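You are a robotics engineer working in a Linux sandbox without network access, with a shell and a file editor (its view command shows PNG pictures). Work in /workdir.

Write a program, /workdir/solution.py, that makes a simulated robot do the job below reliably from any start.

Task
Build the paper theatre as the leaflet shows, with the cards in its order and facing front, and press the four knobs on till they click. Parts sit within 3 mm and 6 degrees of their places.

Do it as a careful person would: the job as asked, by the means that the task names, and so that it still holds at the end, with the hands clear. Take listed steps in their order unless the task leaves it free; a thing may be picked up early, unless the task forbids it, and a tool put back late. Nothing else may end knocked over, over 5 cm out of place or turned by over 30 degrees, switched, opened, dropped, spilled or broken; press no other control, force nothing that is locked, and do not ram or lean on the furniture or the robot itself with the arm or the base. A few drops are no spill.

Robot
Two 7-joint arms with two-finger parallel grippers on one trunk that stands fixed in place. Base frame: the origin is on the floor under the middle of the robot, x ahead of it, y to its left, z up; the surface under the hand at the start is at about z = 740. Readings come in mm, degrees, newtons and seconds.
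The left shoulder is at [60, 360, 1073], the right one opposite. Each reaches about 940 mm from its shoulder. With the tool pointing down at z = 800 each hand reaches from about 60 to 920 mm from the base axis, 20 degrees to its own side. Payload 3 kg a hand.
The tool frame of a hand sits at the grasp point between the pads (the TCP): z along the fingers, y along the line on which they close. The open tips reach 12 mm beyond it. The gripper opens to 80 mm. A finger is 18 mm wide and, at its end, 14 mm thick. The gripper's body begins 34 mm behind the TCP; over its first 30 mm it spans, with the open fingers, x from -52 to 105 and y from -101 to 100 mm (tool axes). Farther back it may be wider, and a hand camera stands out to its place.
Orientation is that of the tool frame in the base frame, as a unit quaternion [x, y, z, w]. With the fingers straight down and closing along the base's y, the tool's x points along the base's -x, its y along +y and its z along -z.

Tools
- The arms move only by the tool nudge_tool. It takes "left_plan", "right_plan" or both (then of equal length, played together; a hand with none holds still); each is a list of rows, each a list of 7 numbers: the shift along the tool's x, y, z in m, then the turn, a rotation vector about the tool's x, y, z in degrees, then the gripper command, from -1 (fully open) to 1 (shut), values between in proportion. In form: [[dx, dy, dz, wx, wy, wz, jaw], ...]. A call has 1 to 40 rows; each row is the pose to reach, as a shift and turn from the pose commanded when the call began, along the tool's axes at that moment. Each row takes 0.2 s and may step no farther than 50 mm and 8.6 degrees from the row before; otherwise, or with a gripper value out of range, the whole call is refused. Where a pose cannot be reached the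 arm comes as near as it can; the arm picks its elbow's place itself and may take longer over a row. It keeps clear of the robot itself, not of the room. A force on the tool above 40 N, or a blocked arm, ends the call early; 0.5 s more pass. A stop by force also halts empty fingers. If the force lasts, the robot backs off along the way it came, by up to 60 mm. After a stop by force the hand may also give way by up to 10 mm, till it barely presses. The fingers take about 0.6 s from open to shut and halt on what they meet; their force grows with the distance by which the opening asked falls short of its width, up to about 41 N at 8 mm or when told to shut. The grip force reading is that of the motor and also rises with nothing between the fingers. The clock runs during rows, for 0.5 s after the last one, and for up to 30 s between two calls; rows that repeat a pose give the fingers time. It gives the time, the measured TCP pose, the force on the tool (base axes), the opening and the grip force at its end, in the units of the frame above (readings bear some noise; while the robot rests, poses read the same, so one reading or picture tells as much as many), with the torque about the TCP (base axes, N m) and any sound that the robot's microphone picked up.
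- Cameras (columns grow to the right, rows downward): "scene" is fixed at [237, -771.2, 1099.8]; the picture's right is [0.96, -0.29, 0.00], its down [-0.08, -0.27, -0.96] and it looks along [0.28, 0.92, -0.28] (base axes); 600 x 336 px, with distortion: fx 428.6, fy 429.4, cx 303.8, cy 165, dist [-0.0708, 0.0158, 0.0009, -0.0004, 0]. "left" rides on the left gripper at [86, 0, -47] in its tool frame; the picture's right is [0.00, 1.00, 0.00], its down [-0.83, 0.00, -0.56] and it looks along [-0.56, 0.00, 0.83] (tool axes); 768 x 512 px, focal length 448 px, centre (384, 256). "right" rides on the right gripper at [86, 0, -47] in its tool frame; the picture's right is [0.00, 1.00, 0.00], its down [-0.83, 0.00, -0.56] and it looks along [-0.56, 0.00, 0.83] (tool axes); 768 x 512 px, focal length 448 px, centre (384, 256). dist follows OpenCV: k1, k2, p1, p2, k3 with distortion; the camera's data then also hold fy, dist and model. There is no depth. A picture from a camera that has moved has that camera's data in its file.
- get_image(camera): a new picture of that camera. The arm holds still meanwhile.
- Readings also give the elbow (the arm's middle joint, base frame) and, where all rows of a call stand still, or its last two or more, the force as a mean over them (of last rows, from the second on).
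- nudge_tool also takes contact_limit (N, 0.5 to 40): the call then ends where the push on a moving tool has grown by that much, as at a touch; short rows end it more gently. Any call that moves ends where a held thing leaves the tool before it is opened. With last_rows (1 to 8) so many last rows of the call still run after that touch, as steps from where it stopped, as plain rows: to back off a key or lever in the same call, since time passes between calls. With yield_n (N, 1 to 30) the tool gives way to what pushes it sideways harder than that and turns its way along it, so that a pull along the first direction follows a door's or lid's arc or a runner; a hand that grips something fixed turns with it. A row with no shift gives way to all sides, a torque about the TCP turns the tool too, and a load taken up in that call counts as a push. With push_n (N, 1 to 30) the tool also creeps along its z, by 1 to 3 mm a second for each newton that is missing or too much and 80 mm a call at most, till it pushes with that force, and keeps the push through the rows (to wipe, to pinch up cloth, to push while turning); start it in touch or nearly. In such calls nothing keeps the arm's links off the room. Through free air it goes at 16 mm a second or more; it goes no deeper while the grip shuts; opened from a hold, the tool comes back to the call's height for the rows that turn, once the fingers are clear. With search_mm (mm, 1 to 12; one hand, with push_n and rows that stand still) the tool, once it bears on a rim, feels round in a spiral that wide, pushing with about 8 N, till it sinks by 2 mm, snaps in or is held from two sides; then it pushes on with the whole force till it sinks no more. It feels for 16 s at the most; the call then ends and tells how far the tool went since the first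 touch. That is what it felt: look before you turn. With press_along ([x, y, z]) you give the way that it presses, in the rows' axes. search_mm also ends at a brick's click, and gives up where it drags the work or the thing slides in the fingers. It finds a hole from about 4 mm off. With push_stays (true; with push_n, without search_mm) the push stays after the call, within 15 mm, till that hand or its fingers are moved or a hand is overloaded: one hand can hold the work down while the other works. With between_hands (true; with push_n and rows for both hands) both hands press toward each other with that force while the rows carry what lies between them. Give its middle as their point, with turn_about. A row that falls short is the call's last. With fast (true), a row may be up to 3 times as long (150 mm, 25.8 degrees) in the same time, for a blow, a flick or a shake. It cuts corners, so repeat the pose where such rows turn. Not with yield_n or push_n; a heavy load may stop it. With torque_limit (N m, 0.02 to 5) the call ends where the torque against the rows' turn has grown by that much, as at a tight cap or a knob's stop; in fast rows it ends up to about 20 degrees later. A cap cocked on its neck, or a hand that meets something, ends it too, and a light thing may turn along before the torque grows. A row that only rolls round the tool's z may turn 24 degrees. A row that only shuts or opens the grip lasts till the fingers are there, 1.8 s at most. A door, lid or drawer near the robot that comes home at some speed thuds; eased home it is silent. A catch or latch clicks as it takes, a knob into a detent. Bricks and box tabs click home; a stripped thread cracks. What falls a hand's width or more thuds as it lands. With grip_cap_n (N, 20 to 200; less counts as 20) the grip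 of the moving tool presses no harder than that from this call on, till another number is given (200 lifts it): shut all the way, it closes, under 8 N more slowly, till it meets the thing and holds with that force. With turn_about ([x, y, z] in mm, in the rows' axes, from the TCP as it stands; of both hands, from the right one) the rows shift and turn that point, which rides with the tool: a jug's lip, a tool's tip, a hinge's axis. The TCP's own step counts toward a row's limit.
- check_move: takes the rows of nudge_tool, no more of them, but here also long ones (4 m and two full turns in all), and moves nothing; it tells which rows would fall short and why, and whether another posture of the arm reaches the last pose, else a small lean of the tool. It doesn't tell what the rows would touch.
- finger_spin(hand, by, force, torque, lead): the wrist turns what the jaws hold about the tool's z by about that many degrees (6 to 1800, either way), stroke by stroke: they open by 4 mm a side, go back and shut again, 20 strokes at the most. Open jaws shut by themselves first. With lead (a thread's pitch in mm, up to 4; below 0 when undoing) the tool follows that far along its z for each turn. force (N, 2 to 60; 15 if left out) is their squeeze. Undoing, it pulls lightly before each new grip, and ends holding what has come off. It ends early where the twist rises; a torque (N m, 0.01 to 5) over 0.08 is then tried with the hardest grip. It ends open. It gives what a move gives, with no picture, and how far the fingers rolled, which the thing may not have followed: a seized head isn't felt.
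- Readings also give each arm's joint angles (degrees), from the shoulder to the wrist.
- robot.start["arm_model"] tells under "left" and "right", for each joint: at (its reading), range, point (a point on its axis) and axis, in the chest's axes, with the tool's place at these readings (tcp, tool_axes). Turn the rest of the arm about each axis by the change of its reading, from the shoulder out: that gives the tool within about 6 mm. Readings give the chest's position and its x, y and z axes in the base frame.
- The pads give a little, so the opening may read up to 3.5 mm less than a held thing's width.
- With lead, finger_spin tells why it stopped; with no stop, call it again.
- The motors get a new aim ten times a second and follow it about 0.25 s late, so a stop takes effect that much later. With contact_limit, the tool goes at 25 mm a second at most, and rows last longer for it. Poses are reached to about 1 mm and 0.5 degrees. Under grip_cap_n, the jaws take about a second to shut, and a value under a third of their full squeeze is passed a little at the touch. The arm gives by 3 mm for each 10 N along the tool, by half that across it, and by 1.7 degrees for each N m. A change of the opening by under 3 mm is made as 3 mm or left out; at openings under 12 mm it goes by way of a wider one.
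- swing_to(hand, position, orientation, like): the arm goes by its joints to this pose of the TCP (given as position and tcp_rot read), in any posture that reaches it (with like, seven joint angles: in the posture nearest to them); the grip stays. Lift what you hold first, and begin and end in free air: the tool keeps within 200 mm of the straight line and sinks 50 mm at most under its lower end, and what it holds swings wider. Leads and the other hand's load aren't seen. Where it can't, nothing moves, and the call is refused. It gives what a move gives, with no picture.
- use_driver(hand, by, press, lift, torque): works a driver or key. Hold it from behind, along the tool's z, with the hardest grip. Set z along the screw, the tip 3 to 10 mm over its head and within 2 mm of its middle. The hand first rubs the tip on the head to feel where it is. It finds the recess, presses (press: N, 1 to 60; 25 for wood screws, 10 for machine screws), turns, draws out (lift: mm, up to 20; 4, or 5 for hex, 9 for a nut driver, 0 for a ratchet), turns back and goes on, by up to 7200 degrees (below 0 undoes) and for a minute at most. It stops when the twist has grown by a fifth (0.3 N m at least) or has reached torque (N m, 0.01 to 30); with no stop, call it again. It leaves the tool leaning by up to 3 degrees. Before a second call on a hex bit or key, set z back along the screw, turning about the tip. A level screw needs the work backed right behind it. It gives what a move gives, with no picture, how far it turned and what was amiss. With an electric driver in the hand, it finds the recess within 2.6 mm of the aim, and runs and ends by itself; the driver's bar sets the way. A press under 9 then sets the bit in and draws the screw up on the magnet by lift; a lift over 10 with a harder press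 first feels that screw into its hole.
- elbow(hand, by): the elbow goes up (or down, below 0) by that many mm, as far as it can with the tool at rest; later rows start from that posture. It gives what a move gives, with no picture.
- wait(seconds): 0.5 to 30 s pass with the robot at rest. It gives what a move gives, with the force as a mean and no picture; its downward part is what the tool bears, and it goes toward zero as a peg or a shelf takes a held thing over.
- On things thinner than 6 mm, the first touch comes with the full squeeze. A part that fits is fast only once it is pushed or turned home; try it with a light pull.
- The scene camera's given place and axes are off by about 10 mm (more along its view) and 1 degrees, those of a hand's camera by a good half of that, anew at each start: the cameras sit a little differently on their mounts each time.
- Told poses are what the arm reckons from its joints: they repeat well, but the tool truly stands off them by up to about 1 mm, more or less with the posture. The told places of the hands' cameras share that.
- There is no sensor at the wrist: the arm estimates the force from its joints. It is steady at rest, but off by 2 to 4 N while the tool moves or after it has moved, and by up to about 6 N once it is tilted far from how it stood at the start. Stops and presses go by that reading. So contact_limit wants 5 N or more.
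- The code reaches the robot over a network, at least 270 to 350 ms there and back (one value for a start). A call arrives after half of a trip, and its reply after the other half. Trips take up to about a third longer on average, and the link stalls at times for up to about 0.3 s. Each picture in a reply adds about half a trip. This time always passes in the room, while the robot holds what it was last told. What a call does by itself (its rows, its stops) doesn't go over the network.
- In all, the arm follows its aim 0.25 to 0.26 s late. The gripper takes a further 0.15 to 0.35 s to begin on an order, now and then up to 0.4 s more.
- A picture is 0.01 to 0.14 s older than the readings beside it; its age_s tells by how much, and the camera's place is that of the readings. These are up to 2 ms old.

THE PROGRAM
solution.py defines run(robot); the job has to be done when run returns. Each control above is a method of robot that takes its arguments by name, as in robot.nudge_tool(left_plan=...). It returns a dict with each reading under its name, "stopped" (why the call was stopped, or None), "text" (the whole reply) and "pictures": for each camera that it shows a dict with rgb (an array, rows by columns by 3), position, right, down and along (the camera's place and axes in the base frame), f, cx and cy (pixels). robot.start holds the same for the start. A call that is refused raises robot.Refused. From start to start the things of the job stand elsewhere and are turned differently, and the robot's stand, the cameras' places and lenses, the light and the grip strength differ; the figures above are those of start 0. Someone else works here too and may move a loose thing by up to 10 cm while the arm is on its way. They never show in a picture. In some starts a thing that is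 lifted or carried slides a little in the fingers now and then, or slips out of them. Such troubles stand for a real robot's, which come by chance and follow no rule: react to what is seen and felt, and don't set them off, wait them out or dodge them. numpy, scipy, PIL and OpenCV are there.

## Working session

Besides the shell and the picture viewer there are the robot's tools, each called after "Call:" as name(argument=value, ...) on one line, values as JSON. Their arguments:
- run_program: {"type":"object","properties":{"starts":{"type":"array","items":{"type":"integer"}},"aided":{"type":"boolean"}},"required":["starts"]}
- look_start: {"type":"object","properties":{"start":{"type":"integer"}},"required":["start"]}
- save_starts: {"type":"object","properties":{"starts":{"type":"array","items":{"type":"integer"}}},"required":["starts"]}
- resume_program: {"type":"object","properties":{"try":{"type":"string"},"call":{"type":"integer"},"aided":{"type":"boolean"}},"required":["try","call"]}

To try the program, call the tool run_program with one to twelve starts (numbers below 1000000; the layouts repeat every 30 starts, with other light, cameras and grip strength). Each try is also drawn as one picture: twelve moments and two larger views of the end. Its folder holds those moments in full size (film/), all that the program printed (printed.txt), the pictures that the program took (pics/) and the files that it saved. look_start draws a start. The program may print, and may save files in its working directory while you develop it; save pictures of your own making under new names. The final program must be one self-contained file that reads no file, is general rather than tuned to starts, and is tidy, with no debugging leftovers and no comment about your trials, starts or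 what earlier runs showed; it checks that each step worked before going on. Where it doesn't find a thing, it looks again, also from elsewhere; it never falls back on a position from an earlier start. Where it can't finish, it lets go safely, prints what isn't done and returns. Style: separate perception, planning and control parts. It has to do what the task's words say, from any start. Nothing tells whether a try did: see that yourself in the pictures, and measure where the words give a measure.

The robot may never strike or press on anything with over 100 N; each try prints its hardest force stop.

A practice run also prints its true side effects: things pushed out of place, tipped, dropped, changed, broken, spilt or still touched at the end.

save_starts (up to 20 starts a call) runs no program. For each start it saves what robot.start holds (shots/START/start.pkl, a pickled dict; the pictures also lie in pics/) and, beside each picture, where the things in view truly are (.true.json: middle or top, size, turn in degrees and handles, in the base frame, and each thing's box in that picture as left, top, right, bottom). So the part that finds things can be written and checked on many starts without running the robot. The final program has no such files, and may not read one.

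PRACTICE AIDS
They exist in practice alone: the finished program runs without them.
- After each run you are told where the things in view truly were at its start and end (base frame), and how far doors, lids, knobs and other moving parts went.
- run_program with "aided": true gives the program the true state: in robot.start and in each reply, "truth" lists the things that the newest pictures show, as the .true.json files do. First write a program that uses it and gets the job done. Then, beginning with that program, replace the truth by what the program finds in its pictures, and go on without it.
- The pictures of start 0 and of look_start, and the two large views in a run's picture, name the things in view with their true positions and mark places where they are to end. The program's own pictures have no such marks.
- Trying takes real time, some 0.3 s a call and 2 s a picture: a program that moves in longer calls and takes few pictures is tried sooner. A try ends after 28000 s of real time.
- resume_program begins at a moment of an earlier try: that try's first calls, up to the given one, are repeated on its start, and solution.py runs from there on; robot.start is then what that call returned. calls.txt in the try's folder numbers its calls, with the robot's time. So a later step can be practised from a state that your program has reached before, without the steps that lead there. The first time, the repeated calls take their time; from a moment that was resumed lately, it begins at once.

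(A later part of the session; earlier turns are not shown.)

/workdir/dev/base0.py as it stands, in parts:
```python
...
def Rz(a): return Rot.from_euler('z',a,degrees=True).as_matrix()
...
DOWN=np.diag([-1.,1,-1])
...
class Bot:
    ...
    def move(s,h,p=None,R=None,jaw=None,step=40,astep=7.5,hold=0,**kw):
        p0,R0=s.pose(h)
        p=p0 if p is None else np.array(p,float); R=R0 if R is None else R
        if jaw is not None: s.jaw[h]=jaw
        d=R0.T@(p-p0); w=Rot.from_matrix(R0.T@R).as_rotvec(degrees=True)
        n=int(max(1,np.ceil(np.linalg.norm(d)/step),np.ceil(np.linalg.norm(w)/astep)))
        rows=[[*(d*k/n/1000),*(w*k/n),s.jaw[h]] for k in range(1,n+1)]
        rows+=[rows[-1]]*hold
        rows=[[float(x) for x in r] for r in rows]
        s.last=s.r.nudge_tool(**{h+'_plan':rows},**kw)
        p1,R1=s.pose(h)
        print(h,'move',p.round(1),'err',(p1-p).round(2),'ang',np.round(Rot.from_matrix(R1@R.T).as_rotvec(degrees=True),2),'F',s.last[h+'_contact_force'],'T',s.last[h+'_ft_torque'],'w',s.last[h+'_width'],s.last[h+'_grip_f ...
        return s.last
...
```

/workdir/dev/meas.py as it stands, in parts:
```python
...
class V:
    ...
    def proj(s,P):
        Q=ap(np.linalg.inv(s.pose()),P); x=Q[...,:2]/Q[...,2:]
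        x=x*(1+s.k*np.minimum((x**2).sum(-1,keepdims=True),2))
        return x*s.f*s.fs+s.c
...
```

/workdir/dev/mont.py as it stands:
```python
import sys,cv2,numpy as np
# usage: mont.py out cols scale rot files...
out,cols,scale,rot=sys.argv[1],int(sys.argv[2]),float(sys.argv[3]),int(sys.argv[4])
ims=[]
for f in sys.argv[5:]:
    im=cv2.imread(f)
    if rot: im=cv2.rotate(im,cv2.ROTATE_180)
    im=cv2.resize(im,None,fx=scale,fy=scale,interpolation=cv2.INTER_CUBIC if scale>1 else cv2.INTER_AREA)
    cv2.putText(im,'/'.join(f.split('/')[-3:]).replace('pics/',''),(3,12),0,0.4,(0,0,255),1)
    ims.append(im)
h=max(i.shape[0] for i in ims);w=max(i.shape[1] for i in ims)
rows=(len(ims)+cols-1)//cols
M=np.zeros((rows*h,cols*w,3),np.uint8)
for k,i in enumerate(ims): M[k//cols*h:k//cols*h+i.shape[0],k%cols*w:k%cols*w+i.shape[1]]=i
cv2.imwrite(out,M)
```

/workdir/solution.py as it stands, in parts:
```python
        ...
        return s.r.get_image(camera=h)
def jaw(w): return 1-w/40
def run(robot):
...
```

```bash
cd /workdir; sed -n 1,26p runs/006_start0/printed.txt | sed 's/F \[[^]]*\] T \[[^]]*\]//'; cd runs/006_start0/pics; ls *.png | tr '\n' ' ';  python3 ../../../dev/mont.py /workdir/pics/a.jpg 2 1 1 $(ls 0*_left.png | sed -n 7,8p) $(ls 0*_right.png | sed -n 8,9p)
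```

```text
right move [ 450. -400. 1080.] err [-0.2 -0.3 -0.1] ang [ 0.11 -0.    0.  ]  w 80.0 0.1 q [5.2, -28.4, -10.3, 145.4, -5.3, 62.7, -1.5] stop None t 2.1 []
left move [621.6  35.  985.3] err [0.49 0.2  0.65] ang [ 0.2 -0.2  0.3]  w 80.0 0.1 q [16.0, 42.6, 15.2, 67.7, 4.0, 97.0, 29.5] stop None t 4.6 []
left move [478.6 101.  942.5] err [-0.34  0.08  0.2 ] ang [-0.29  0.19 -0.33]  w 80.0 0.0 q [12.6, -2.3, 19.4, 148.2, 2.1, 19.0, 0.0] stop None t 7.7 []
left move [605.4 105.6 954.3] err [-0.24  0.25 -0.58] ang [-0.25 -0.06 -0.14]  w 80.0 0.0 q [7.5, 17.6, 18.4, 114.4, -7.1, 48.9, -70.4] stop None t 11.1 []
left move [629.2  48.2 963.9] err [ 0.37 -0.19  0.18] ang [0.4  0.28 0.04]  w 80.0 0.1 q [7.9, 23.0, 24.3, 107.3, -23.5, 47.7, -114.8] stop None t 14.3 []
left move [557.4  -7.4 959.8] err [12.75 11.07 -1.12] ang [-0.9  -0.85 25.9 ]  w 80.0 0.0 q [-30.9, 90.0, 100.1, 106.0, -85.6, 94.4, -208.7] stop None t 19.7 []
left move [ 450.  420. 1080.] err [ 119.9 -415.4 -121.7] ang [-4.57  3.83 75.79]  w 80.0 0.0 q [-30.1, 94.8, 103.2, 106.0, -89.5, 98.7, -208.5] stop None t 21.3 []
right move [602.7  35.  987. ] err [ -57.43 -173.8    37.08] ang [ 0.56 -9.71 -0.12]  w 77.2 0.1 q [17.4, 8.1, 5.2, 113.2, 5.9, 72.7, 20.2] stop None t 23.8 []
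right move [478.6 -31.  942.5] err [  66.16 -107.48   82.  ] ang [ -6.97  29.6  -29.18]  w 77.2 0.0 q [17.4, 7.9, 5.2, 113.4, 6.2, 72.4, 20.1] stop None t 25.4 []
right move [605.4 -35.6 954.3] err [ -59.74 -102.85   70.52] ang [-12.65  11.98 -99.11]  w 77.2 0.1 q [17.4, 8.1, 5.2, 113.1, 6.2, 72.7, 19.7] stop None t 27.0 []
right move [629.2  21.8 963.9] err [ -83.63 -160.21   60.98] ang [  -7.14    2.62 -159.58]  w 77.2 0.1 q [17.3, 8.1, 5.2, 113.1, 6.2, 72.7, 19.7] stop None t 28.6 []
right move [557.4  77.4 959.8] err [ -11.85 -215.77   65.08] ang [ 5.36  9.22 50.16]  w 77.2 0.1 q [17.3, 8.1, 5.2, 113.1, 6.2, 72.7, 19.7] stop None t 30.3 []
right move [ 480. -100. 1050.] err [ 65.7 -38.4 -25.1] ang [ 0.92 15.29  0.34]  w 77.2 0.0 q [17.3, 8.1, 5.2, 113.1, 6.2, 72.7, 19.7] stop None t 31.9 []
right move [ 545.7 -138.4 1024.9] err [-2.   6.6 -1.6] ang [-0.51  0.22  0.53]  w 39.4 0.1 q [17.9, 8.7, 5.5, 112.6, 5.7, 73.0, 20.2] stop None t 34.1 []
right move [ 543.7 -131.8 1023.3] err [ 1.1  0.3 -0.9] ang [-0.52  0.11 -0.39]  w 20.5 0.0 q [18.0, 9.0, 5.5, 112.2, 5.4, 73.3, 21.0] stop None t 37.0 []
right move [ 544.8 -131.5 1022.4] err [0. 0. 0.] ang [0. 0. 0.]  w 0.0 29.1 q [18.0, 9.0, 5.5, 112.2, 5.4, 73.3, 21.0] stop None t 39.8 []
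left move [ 480.   142.8 1123.4] err [  89.7  -137.92 -164.51] ang [  9.09  85.48 143.53]  w 80.0 0.0 q [-30.2, 94.7, 103.2, 106.1, -89.4, 98.7, -208.5] stop None t 41.4 []
right move [ 480. -100. 1050.] err [ 64.8 -31.5 -27.6] ang [-12.35  12.17 -89.05]  w 20.1 0.1 q [18.0, 9.0, 5.5, 112.2, 5.4, 73.3, 21.0] stop None t 43.5 []
right move [ 480. -100. 1050.] err [ 63.7 -31.  -27.6] ang [ 9.06 13.37 69.45]  w 20.1 0.0 q [18.1, 8.6, 5.5, 112.8, 5.3, 72.7, 21.7] stop None t 45.1 []
left move [ 480.    62.8 1053.8] err [ 89.7  -57.95 -94.9 ] ang [  9.09  85.48 143.53]  w 80.0 0.1 q [-30.1, 94.7, 103.2, 106.1, -89.4, 98.7, -208.5] stop None t 46.8 []
right move [ 383.    8. 1000.] err [ 160.8 -139.1   22.4] ang [-10.17  12.82 -76.22]  w 23.9 0.0 q [18.1, 8.6, 5.5, 112.8, 5.4, 72.6, 22.0] stop None t 48.9 []
right move [383.   8. 835.] err [ 160.8 -139.1  187.4] ang [-10.17  12.82 -76.22]  w 23.9 0.1 q [18.1, 8.6, 5.5, 112.8, 5.4, 72.6, 22.0] stop None t 50.0 []
right move [383.   8. 835.] err [ 160.8 -139.1  187.4] ang [-10.17  12.82 -76.22]  w 23.9 0.1 q [18.1, 8.6, 5.5, 112.8, 5.4, 72.6, 22.0] stop None t 51.0 []
right move [383.   8. 785.] err [ 160.8 -139.1  237.4] ang [-10.17  12.82 -76.22]  w 23.9 0.0 q [18.1, 8.6, 5.5, 112.8, 5.4, 72.6, 22.0] stop None t 52.7 []
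right move [383.   8. 785.] err [ 160.8 -139.1  237.4] ang [-10.17  12.82 -76.22]  w 23.9 0.0 q [18.1, 8.6, 5.5, 112.8, 5.4, 72.6, 22.0] stop None t 53.8 []
right move [ 543.8 -131.1 1022.4] err [0.  0.1 0. ] ang [0. 0. 0.]  w 0.0 32.0 q [18.1, 8.6, 5.5, 112.8, 5.4, 72.6, 22.0] stop None t 56.8 []
000_left.png 000_right.png 000_scene.png 003_left.png 006_left.png 008_left.png 011_left.png 014_left.png 017_right.png 020_right.png 022_right.png 024_right.png 026_right.png 030_right.png 033_right.png 035_right.png 037_left.png 040_left.png 042_left.png 044_left.png 049_right.png 052_right.png 055_right.png 057_right.png 061_left.png 063_left.png 064_right.png 
```

View /workdir/pics/a.jpg

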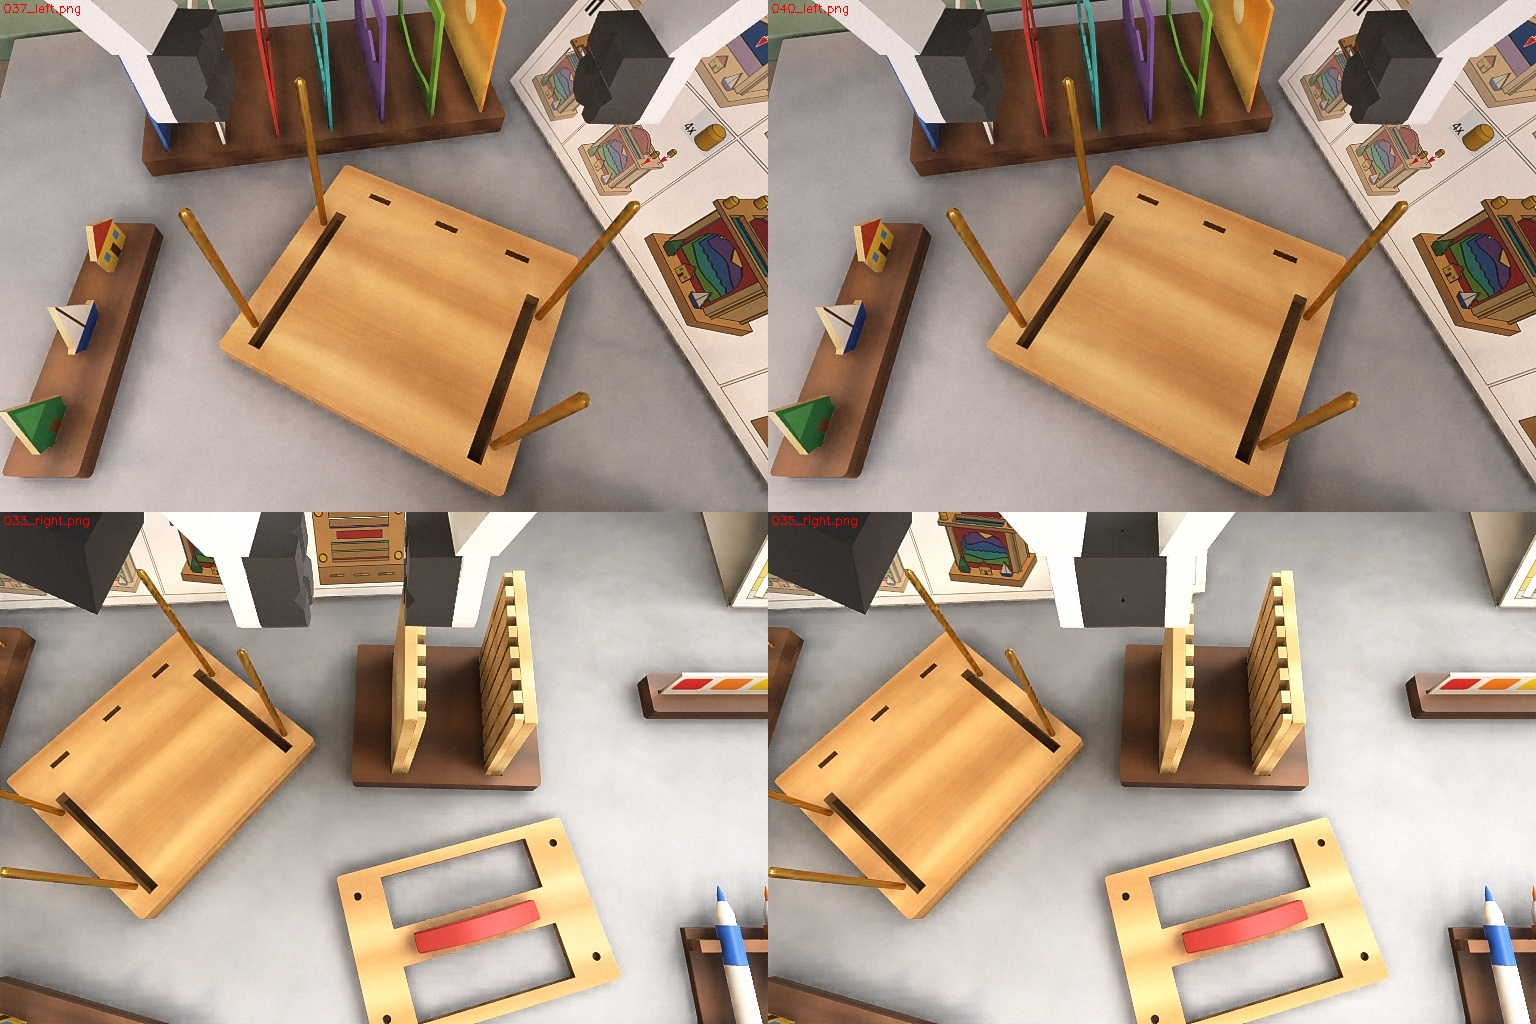

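```bash
cd /workdir; python3 - <<'E'
s=open('dev/base0.py').read()
a=s.index("        d=R0.T@(p-p0)"); b=s.index("        rows+=[rows[-1]]*hold")
s=s[:a]+'''        def split(R):
            q=Rot.from_matrix(R@DOWN).as_quat(); y=np.degrees(2*np.arctan2(q[2],q[3]))
            c=-70 if h=='left' else 70
            y=(y-c+180)%360-180+c
            return y,Rot.from_matrix(R@DOWN@Rz(-y)).as_rotvec(degrees=True)
        y0,t0=split(R0); y1,t1=split(R)
        n=int(max(1,np.ceil(np.linalg.norm(p-p0)/step),np.ceil(np.hypot(y1-y0,np.linalg.norm(t1-t0))/astep*1.1)))
        rows=[]
        for k in range(1,n+1):
            u=k/n; Rk=Rot.from_rotvec(t0+(t1-t0)*u,degrees=True).as_matrix()@Rz(y0+(y1-y0)*u)@DOWN
            w=Rot.from_matrix(R0.T@Rk).as_rotvec(degrees=True)
            if rows and np.linalg.norm(w-rows[-1][3:6])>90: w=w-360*w/np.linalg.norm(w)
            rows.append([*(R0.T@(p-p0)*u/1000),*w,s.jaw[h]])
'''+s[b:]
open('dev/base0.py','w').write(s)
t=open('solution.py').read()
t=t[t.index('def jaw(w)'):]
open('solution.py','w').write(s+t)
E
```

```text
(no output)
```

Call:
run_program(starts=[0], aided=true)

```text
start 0: the program ran to its end; ended at 238 s after 133 calls; force stops 0; side effects: none; picture: runs/007_start0/film.png
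truly, at the start (base frame, mm): theatre stage middle [593.0, 35.0, 809.0], turned 140.0 degrees; side wall middle [638.0, -155.0, 801.0], turned -91.0 degrees; side wall middle [636.0, -225.0, 801.0], turned 89.0 degrees; sky card middle [699.0, 252.0, 795.0], turned -93.0 degrees; cloud card middle [493.0, 262.0, 795.0], turned -93.0 degrees; mountain card middle [617.0, 256.0, 795.0], turned -93.0 degrees; hill card middle [450.0, 265.0, 795.0], turned -93.0 degrees; lake card middle [576.0, 258.0, 795.0], turned -93.0 degrees; meadow card middle [657.0, 254.0, 795.0], turned -93.0 degrees; curtain card middle [535.0, 260.0, 795.0], turned -93.0 degrees; theatre roof middle [469.0, -206.0, 760.0], turned -75.0 degrees; tree figure middle [383.0, 8.0, 771.0], turned -104.0 degrees; house figure middle [411.0, 114.0, 767.0], turned -104.0 degrees; boat figure middle [397.0, 61.0, 769.0], turned -104.0 degrees; roof knob middle [348.0, -110.0, 759.0], turned -96.0 degrees; roof knob middle [343.0, -155.0, 759.0], turned -96.0 degrees
truly, at the end (base frame, mm): theatre stage middle [593.0, 35.0, 809.0], turned 140.0 degrees; side wall middle [638.0, -156.0, 801.0], turned -91.0 degrees; side wall middle [636.0, -226.0, 801.0], turned 89.0 degrees; sky card middle [699.0, 252.0, 795.0], turned -93.0 degrees; cloud card middle [493.0, 262.0, 795.0], turned -93.0 degrees; mountain card middle [617.0, 256.0, 795.0], turned -93.0 degrees; hill card middle [450.0, 265.0, 795.0], turned -93.0 degrees; lake card middle [576.0, 258.0, 795.0], turned -93.0 degrees; meadow card middle [657.0, 254.0, 795.0], turned -93.0 degrees; curtain card middle [535.0, 260.0, 795.0], turned -93.0 degrees; theatre roof middle [468.0, -206.0, 760.0], turned -75.0 degrees; tree figure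 middle [383.0, 7.0, 771.0], turned -104.0 degrees; house figure middle [410.0, 114.0, 767.0], turned -106.0 degrees; boat figure middle [397.0, 61.0, 769.0], turned -104.0 degrees; roof knob middle [345.0, -110.0, 759.0], turned -92.0 degrees; roof knob middle [343.0, -155.0, 759.0], turned -94.0 degrees
 13.9 41.4 q [35.1, 22.5, -10.5, 146.4, 19.5, 12.0, -99.2] stop None t 211.0 []
right move [ 469. -206.  793.] err [-0.3 -0.2  0.1] ang [-0.16 -0.02 -0.05] F [1.7, 2.9, -1.6] T [-0.23, 0.09, -0.05] w 13.0 41.4 q [37.9, 17.9, -14.1, 147.8, 16.1, 15.4, -96.0] stop None t 213.1 []
right move [ 469. -206. 1000.] err [-0.4 -0.7  0.5] ang [-0.09  0.07 -0.21] F [-0.1, 0.6, -1.7] T [0.04, 0.03, -0.01] w 13.0 41.1 q [43.1, -14.6, -22.4, 144.9, -7.4, 49.1, -78.6] stop None t 215.7 []
right move [ 480. -100. 1050.] err [0.  0.3 0. ] ang [ 0.11 -0.11  0.46] F [-0.5, 0.8, -1.2] T [-0.01, 0.05, 0.02] w 13.0 41.2 q [36.7, -7.8, -4.8, 130.8, -0.7, 56.8, 31.9] stop None t 220.0 []
right move [ 480. -100. 1050.] err [0.1 0.  0.3] ang [-0.06 -0.01 -0.54] F [2.6, -2.1, -2.3] T [0.44, 0.38, 0.19] w 13.0 41.3 q [55.6, -14.5, -33.3, 143.3, 59.9, 44.3, -110.9] stop None t 224.6 []
right move [ 469. -206. 1000.] err [-0.2 -0.2 -0.1] ang [-0.14 -0.18 -0.05] F [0.7, 0.5, 0.5] T [0.04, 0.1, 0.0] w 13.0 41.2 q [37.2, -14.2, -16.5, 145.1, -5.7, 48.5, -80.0] stop None t 228.2 []
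right move [ 469. -206.  793.] err [-0.4  1.1 -0.4] ang [0.16 0.02 0.37] F [-1.1, 0.4, -0.7] T [-0.05, -0.12, 0.03] w 13.0 40.9 q [36.6, 17.9, -12.8, 147.7, 15.2, 15.3, -95.8] stop None t 230.3 []
right move [ 469. -206.  793.] err [-0.1 -0.3 -0.1] ang [-0.02  0.16 -0.05] F [-0.4, 0.4, -1.3] T [-0.05, 0.0, 0.03] w 13.0 40.8 q [36.6, 17.8, -13.0, 147.8, 15.2, 15.4, -95.3] stop None t 231.3 []
right move [ 469. -206.  769.] err [-0.1 -0.1 19.9] ang [-0.02  0.16 -0.05] F [0.4, 0.2, -0.7] T [-0.03, -0.02, 0.09] w 13.0 41.1 q [36.1, 18.5, -12.4, 147.6, 15.6, 14.8, -95.7] stop stopped in row 3 (right hand): the force on the tool changed by as much as was asked; the commanded pose now lies on the row's line, as far along as the tool got t 232.9 []
about the tool's z of: [250.0, -170.0]
chest position: [0.0, -0.2, 1073.1]
chest axes: [[1.0, 0.0, 0.0], [0.0, 1.0, 0.0], [0.0, 0.0, 1.0]]
stopped in row 3 (right hand): the force on the tool changed by as much as was asked; the commanded pose now lies on the row's line, as far along as the tool got
right move [ 468.9 -206.1  788.9] err [-0.1  0.   0. ] ang [0. 0. 0.] F [0.3, 0.3, 0.0] T [-0.07, 0.0, 0.1] w 36.0 0.0 q [36.1, 18.5, -12.4, 147.6, 15.6, 14.8, -95.7] stop None t 235.3 []
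right move [ 469. -206. 1000.] err [0.5 0.8 0.6] ang [-0.02  0.16 -0.05] F [1.7, 0.4, -1.3] T [0.03, 0.26, -0.01] w 36.0 0.1 q [38.7, -14.0, -17.9, 144.7, -5.6, 48.9, -79.9] stop None t 238.2 []
```

```bash
cd /workdir; grep ' move ' runs/007_start0/printed.txt | sed -n '21,72p' | sed 's/ T \[[^]]*\]//; s/ q \[[^]]*\]//; s/stop None//; s/move //; s/(right hand).*got//'; cd runs/007_start0/pics; ls *.png | tr '\n' ' ' | sed 's/.png//g';  python3 ../../../dev/mont.py /workdir/pics/a.jpg 2 1 1 $(ls 0*_left.png | sed -n 7,10p)
```

```text
right [ 383.    8. 1000.] err [-0.3  1.   1.1] ang [0.18 0.14 0.19] F [-0.8, -1.6, 1.3] w 23.9 0.1  t 83.1 []
right [383.   8. 835.] err [0.4 0.8 0. ] ang [ 0.23 -0.11  0.03] F [-2.1, 0.9, 1.8] w 23.9 0.0  t 85.0 []
right [383.   8. 835.] err [ 0.1 -0.5 -0.2] ang [-0.18 -0.14  0.03] F [-1.1, 1.1, 1.2] w 23.9 0.0  t 86.0 []
right [383.   8. 785.] err [-0.4  0.  -0.2] ang [-0.25 -0.05  0.03] F [-0.5, 1.0, 0.3] w 23.9 0.1  t 87.9 []
right [383.   8. 785.] err [-0.1  0.8  0.1] ang [ 0.25  0.05 -0.29] F [-0.8, 0.8, 0.8] w 23.9 0.1  t 89.0 []
right [382.9   8.8 785.1] err [ 0.5 -0.4 -0.1] ang [0. 0. 0.] F [-1.0, 0.5, 0.5] w 4.0 41.0  t 92.0 []
right [383.   8. 810.] err [-0.7  0.   0.7] ang [-0.14  0.18  0.19] F [0.0, 0.1, 0.8] w 4.0 41.2  t 94.1 []
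right [ 383.    8. 1000.] err [ 0.  -0.7 -0.8] ang [-0.05  0.25  0.03] F [0.3, 1.1, 0.3] w 4.0 41.2  t 96.5 []
right [ 480. -100. 1050.] err [-0.9 -0.7  0.1] ang [ 0.23 -0.11 -0.23] F [0.3, 0.1, -2.1] w 4.0 40.6  t 99.8 []
right [ 480. -100. 1050.] err [ 0.5 -0.1 -0.2] ang [ 0.11 -0.2  -0.25] F [1.7, 0.1, -1.8] w 4.0 41.1  t 103.0 []
right [ 383.    8. 1000.] err [-0.6 -0.3  0.3] ang [0.02 0.16 0.19] F [0.4, 1.2, 1.9] w 4.0 40.9  t 105.8 []
right [383.   8. 810.] err [ 0.   0.  -0.6] ang [0.   0.   0.19] F [0.4, 0.3, 0.0] w 4.0 41.3  t 107.6 []
right [383.   8. 810.] err [ 0.7 -0.4  0.7] ang [-0.04 -0.32 -0.22] F [0.0, 0.6, -1.6] w 4.0 41.0  t 108.7 []
right [383.   8. 786.] err [-0.1  0.  -0.1] ang [-0.18 -0.14 -0.22] F [0.6, 0.8, -0.5] w 4.0 41.7  t 111.4 []
right [382.9   8.  785.9] err [-0.1  0.1  0.2] ang [0.27 0.21 0.41] F [0.8, 0.3, -0.6] w 23.9 0.1  t 113.9 []
right [ 383.    8. 1000.] err [ 0.2  0.2 -0.5] ang [-0.32  0.04 -0.22] F [0.7, 0.7, 0.2] w 23.9 0.1  t 116.0 []
right [ 636. -228. 1000.] err [0.8 0.7 0.1] ang [ 0.23 -0.    0.2 ] F [0.3, -0.5, -0.5] w 36.0 0.0  t 119.2 []
right [ 636. -228.  895.] err [-0.3 -0.2 -0.7] ang [ 0.23 -0.    0.08] F [0.1, -1.1, 1.5] w 36.0 0.0  t 120.7 []
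right [ 636. -228.  895.] err [0.4 0.6 0.3] ang [-0.34  0.12 -0.26] F [0.0, -0.8, 1.4] w 36.0 0.1  t 121.8 []
right [ 636. -228.  845.] err [-0.1 -0.6  0.4] ang [-0.34  0.    0.2 ] F [-0.8, -0.3, 1.2] w 36.0 0.0  t 123.6 []
right [ 636. -228.  845.] err [ 0.   0.2 -0.1] ang [ 0.23 -0.12  0.2 ] F [-0.7, 0.0, 0.5] w 36.0 0.0  t 124.7 []
right [ 636.  -227.8  844.9] err [0.  0.  0.1] ang [-0.   -0.11 -0.46] F [-0.7, 0.1, 0.9] w 13.0 40.7  t 127.7 []
right [ 636. -228.  870.] err [-0.6  0.  -0.3] ang [0.35 0.23 0.31] F [-1.5, 0.8, -1.0] w 13.0 41.3  t 129.7 []
right [ 636. -228. 1000.] err [-0.4  0.5 -0.6] ang [-0.11  0.   -0.26] F [-1.2, 2.5, -1.4] w 13.0 41.1  t 131.9 []
right [ 480. -100. 1050.] err [ 0.  -0.9  0. ] ang [ 0.    0.   -0.11] F [1.3, -0.3, -0.5] w 13.0 41.3  t 134.0 []
right [ 480. -100. 1050.] err [ 0.5  0.  -0.2] ang [-0.16  0.   -0.08] F [-2.0, 1.3, 0.2] w 13.0 40.8  t 138.2 []
right [ 480. -100. 1050.] err [0.1 0.5 0.3] ang [-0.   -0.34 -0.11] F [-0.3, -0.7, 0.1] w 13.0 41.2  t 142.4 []
right [ 480. -100. 1050.] err [-0.3  0.1 -0.5] ang [-0.16  0.17  0.63] F [-0.4, 2.8, 1.5] w 13.0 40.9  t 146.7 []
right [ 636. -228. 1000.] err [-0.1 -0.9 -0.3] ang [ 0.34 -0.23 -0.03] F [-0.2, 0.8, -0.2] w 13.0 41.8  t 151.6 []
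right [ 636. -228.  870.] err [-1.   0.5 -0.8] ang [-0.46  0.23  0.08] F [0.3, 2.4, -1.2] w 13.0 41.3  t 153.5 []
right [ 636. -228.  870.] err [-0.2  0.1  1. ] ang [ 0.57  0.11 -0.26] F [-0.8, 2.0, -1.2] w 13.0 41.2  t 154.6 []
right [ 636. -228.  846.] err [ 0.  -0.2 -0.7] ang [-0.23 -0.23 -0.26] F [-0.2, 2.5, -1.3] w 13.0 41.3  t 157.3 []
right [ 636.  -228.2  845.3] err [0.1 0.  0.2] ang [0. 0. 0.] F [-0.2, 2.2, -0.3] w 36.0 0.1  t 159.7 []
right [ 636. -228. 1000.] err [ 0.5 -0.8 -0.1] ang [-0.11  0.23  0.2 ] F [-1.0, 2.7, -0.4] w 36.0 0.1  t 161.4 []
right [ 343. -155. 1000.] err [-0.5 -0.1 -0.1] ang [ 0.32 -0.    0.08] F [-0.6, 0.7, -0.8] w 36.0 0.1  t 165.1 []
right [ 343. -155.  812.] err [ 0.4 -0.2  0.8] ang [-0.24  0.24  0.  ] F [-0.9, -1.4, -1.2] w 36.0 0.0  t 166.9 []
right [ 343. -155.  812.] err [ 0.4 -0.4 -0.5] ang [-0.24  0.08  0.  ] F [-0.5, -1.7, -1.5] w 36.0 0.0  t 168.0 []
right [ 343. -155.  762.] err [ 0.3  0.  -0.5] ang [ 0.24 -0.41  0.  ] F [0.2, 0.4, -0.7] w 36.0 0.1  t 169.8 []
right [ 343. -155.  762.] err [-0.2  0.6  0.1] ang [-0.08  0.08  0.  ] F [0.3, 0.5, -1.3] w 36.0 0.1  t 170.9 []
right [ 342.8 -154.4  762.1] err [0.1 0.3 0.8] ang [ 0.08 -0.08  0.  ] F [1.2, 1.3, 1.3] w 16.1 41.3  t 173.9 []
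right [ 343. -155.  787.] err [-0.5 -0.6 -0.5] ang [0. 0. 0.] F [-0.1, 0.5, 0.2] w 16.1 40.8  t 176.0 []
right [ 343. -155. 1000.] err [ 0.7 -0.4 -0.5] ang [-0.08  0.08 -0.16] F [0.5, 1.1, -0.2] w 16.1 40.8  t 178.6 []
right [ 480. -100. 1050.] err [0.  1.  0.7] ang [ 0.11 -0.11  0.34] F [-0.7, 0.4, 0.8] w 16.1 41.4  t 182.2 []
right [ 480. -100. 1050.] err [0.1 0.1 0.2] ang [-0.06  0.28 -0.41] F [3.9, -3.1, -0.6] w 16.1 40.6  t 186.8 []
right [ 343. -155. 1000.] err [ 0.3 -1.6 -0.9] ang [-0.08  0.08  0.32] F [0.0, 0.4, -0.1] w 16.1 40.8  t 190.4 []
right [ 343. -155.  787.] err [0.1 1.5 0.7] ang [ 0.24 -0.41 -0.16] F [-1.0, 0.7, 0.8] w 16.1 41.1  t 192.5 []
right [ 343. -155.  787.] err [ 0.4 -0.1 -0.6] ang [-0.16  0.32 -0.16] F [-1.0, 0.4, 1.8] w 16.1 40.6  t 193.5 []
right [ 343. -155.  763.] err [ 0.1 -0.3  0.6] ang [ 0.08 -0.08  0.16] F [-0.3, 0.7, 1.5] w 16.1 40.9  t 196.0 []
right [ 343.1 -155.3  763.6] err [0. 0. 0.] ang [0. 0. 0.] F [-0.2, 0.7, 1.6] w 36.0 0.0  t 198.5 []
right [ 343. -155. 1000.] err [-0.1 -0.2 -0.6] ang [-0.   -0.16  0.08] F [0.8, 1.6, -0.3] w 36.0 0.0  t 200.5 []
right [ 469. -206. 1000.] err [ 0.3 -0.2 -0.3] ang [ 0.05  0.25 -0.05] F [1.0, 0.5, 1.4] w 36.0 0.0  t 202.2 []
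right [ 469. -206.  818.] err [0.2 0.1 0.5] ang [ 0.    0.   -0.05] F [-0.2, 0.8, 1.3] w 36.0 0.1  t 204.1 []
000_left 000_right 000_scene 003_left 006_left 008_left 011_left 014_left 018_right 020_right 023_right 025_right 028_right 032_right 034_right 037_right 040_left 042_left 045_left 047_left 052_right 056_right 058_right 061_right 065_left 067_left 068_right 081_right 084_right 087_right 089_right 092_left 095_left 097_left 100_left 101_right 113_right 116_right 119_right 121_right 124_left 127_left 128_right 139_right 142_right 145_right 147_right 150_left 153_left 154_right 
```

View /workdir/pics/a.jpg

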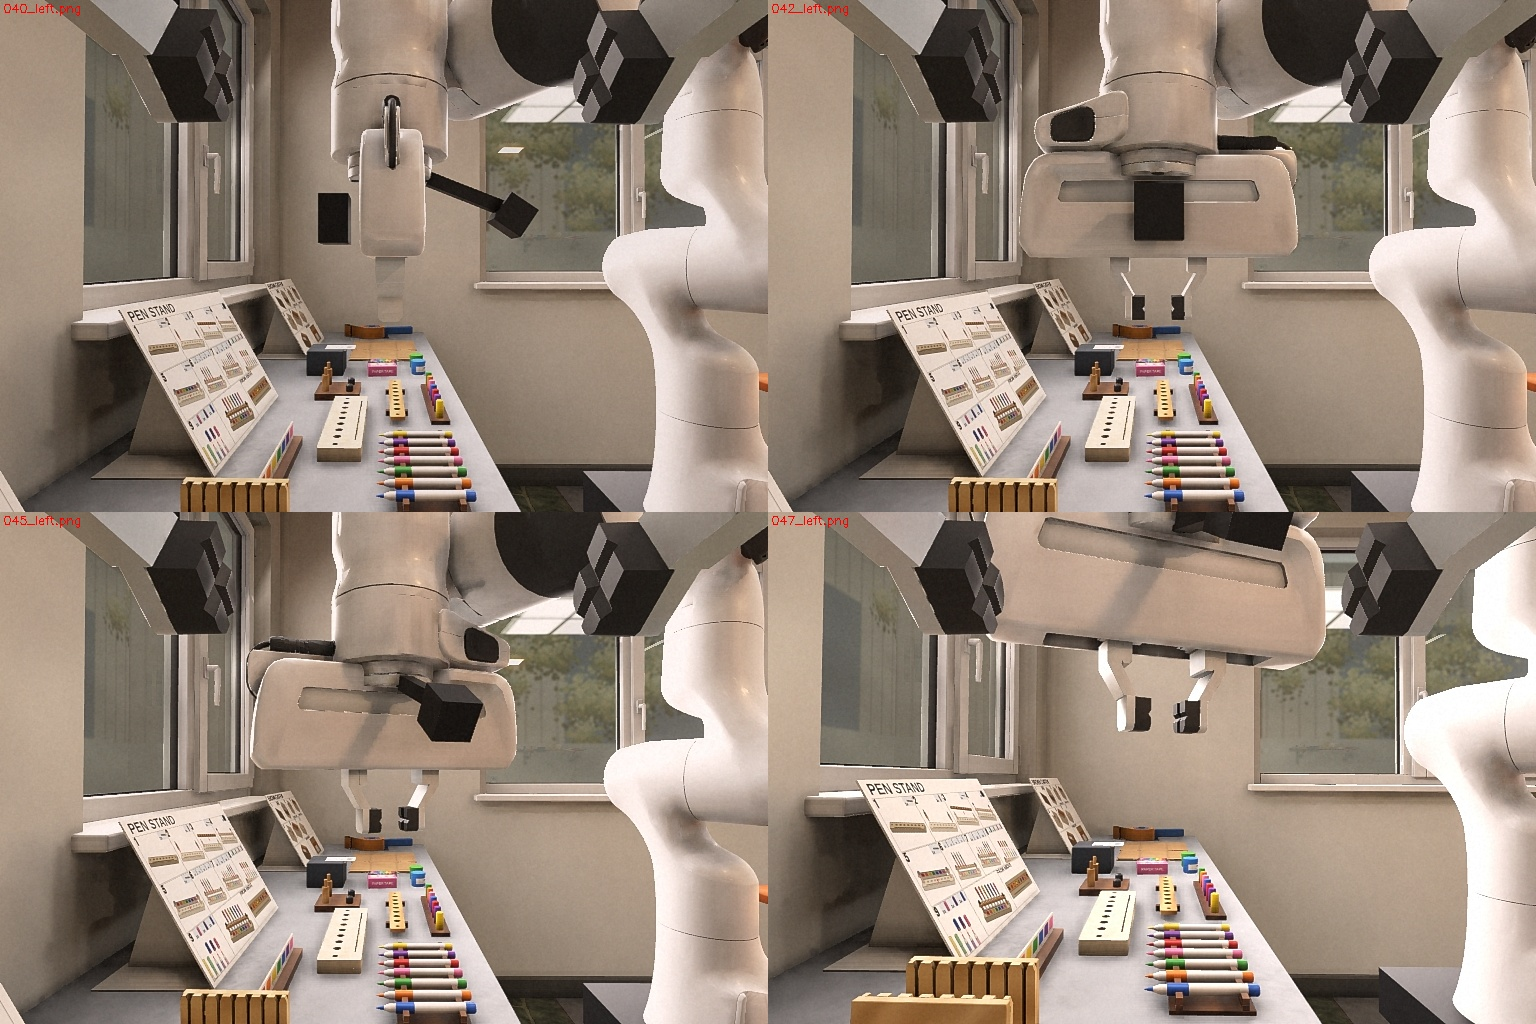

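```bash
cd /workdir/dev; cat > t2.py <<'E'
from meas import *
d='/workdir/runs/007_start0/pics/'
def crop(f,c,w,h,sc):
    v=V(d+f+'.png'); uv=v.proj(np.array(c,float))
    im=cv2.getRectSubPix(v.bgr,(w,h),(round(uv[0])+.5,round(uv[1])+.5))
    return cv2.rotate(cv2.resize(im,None,fx=sc,fy=sc,interpolation=cv2.INTER_CUBIC),cv2.ROTATE_180)
r1=np.hstack([crop('065_left',[480,-100,1035],100,130,4),crop('067_left',[480,-100,1035],100,130,4),crop('124_left',[480,-100,1045],100,130,4),crop('127_left',[480,-100,1045],100,130,4)])
r2=np.hstack([crop(f+'_left',[480,-100,1005],250,300,1.6) for f in ['092','095','097','100']])
r3=np.hstack([crop(f+'_left',[480,-100,1035],400,250,2) for f in ['150','153']])
cv2.imwrite('../pics/a.jpg',np.vstack([r1,r2,r3]))
E
python3 t2.py; cd ../runs/007_start0/pics; python3 ../../../dev/mont.py /workdir/pics/b.jpg 2 1 1 061_right.png 089_right.png 121_right.png 147_right.png
```

```text
(no output)
```

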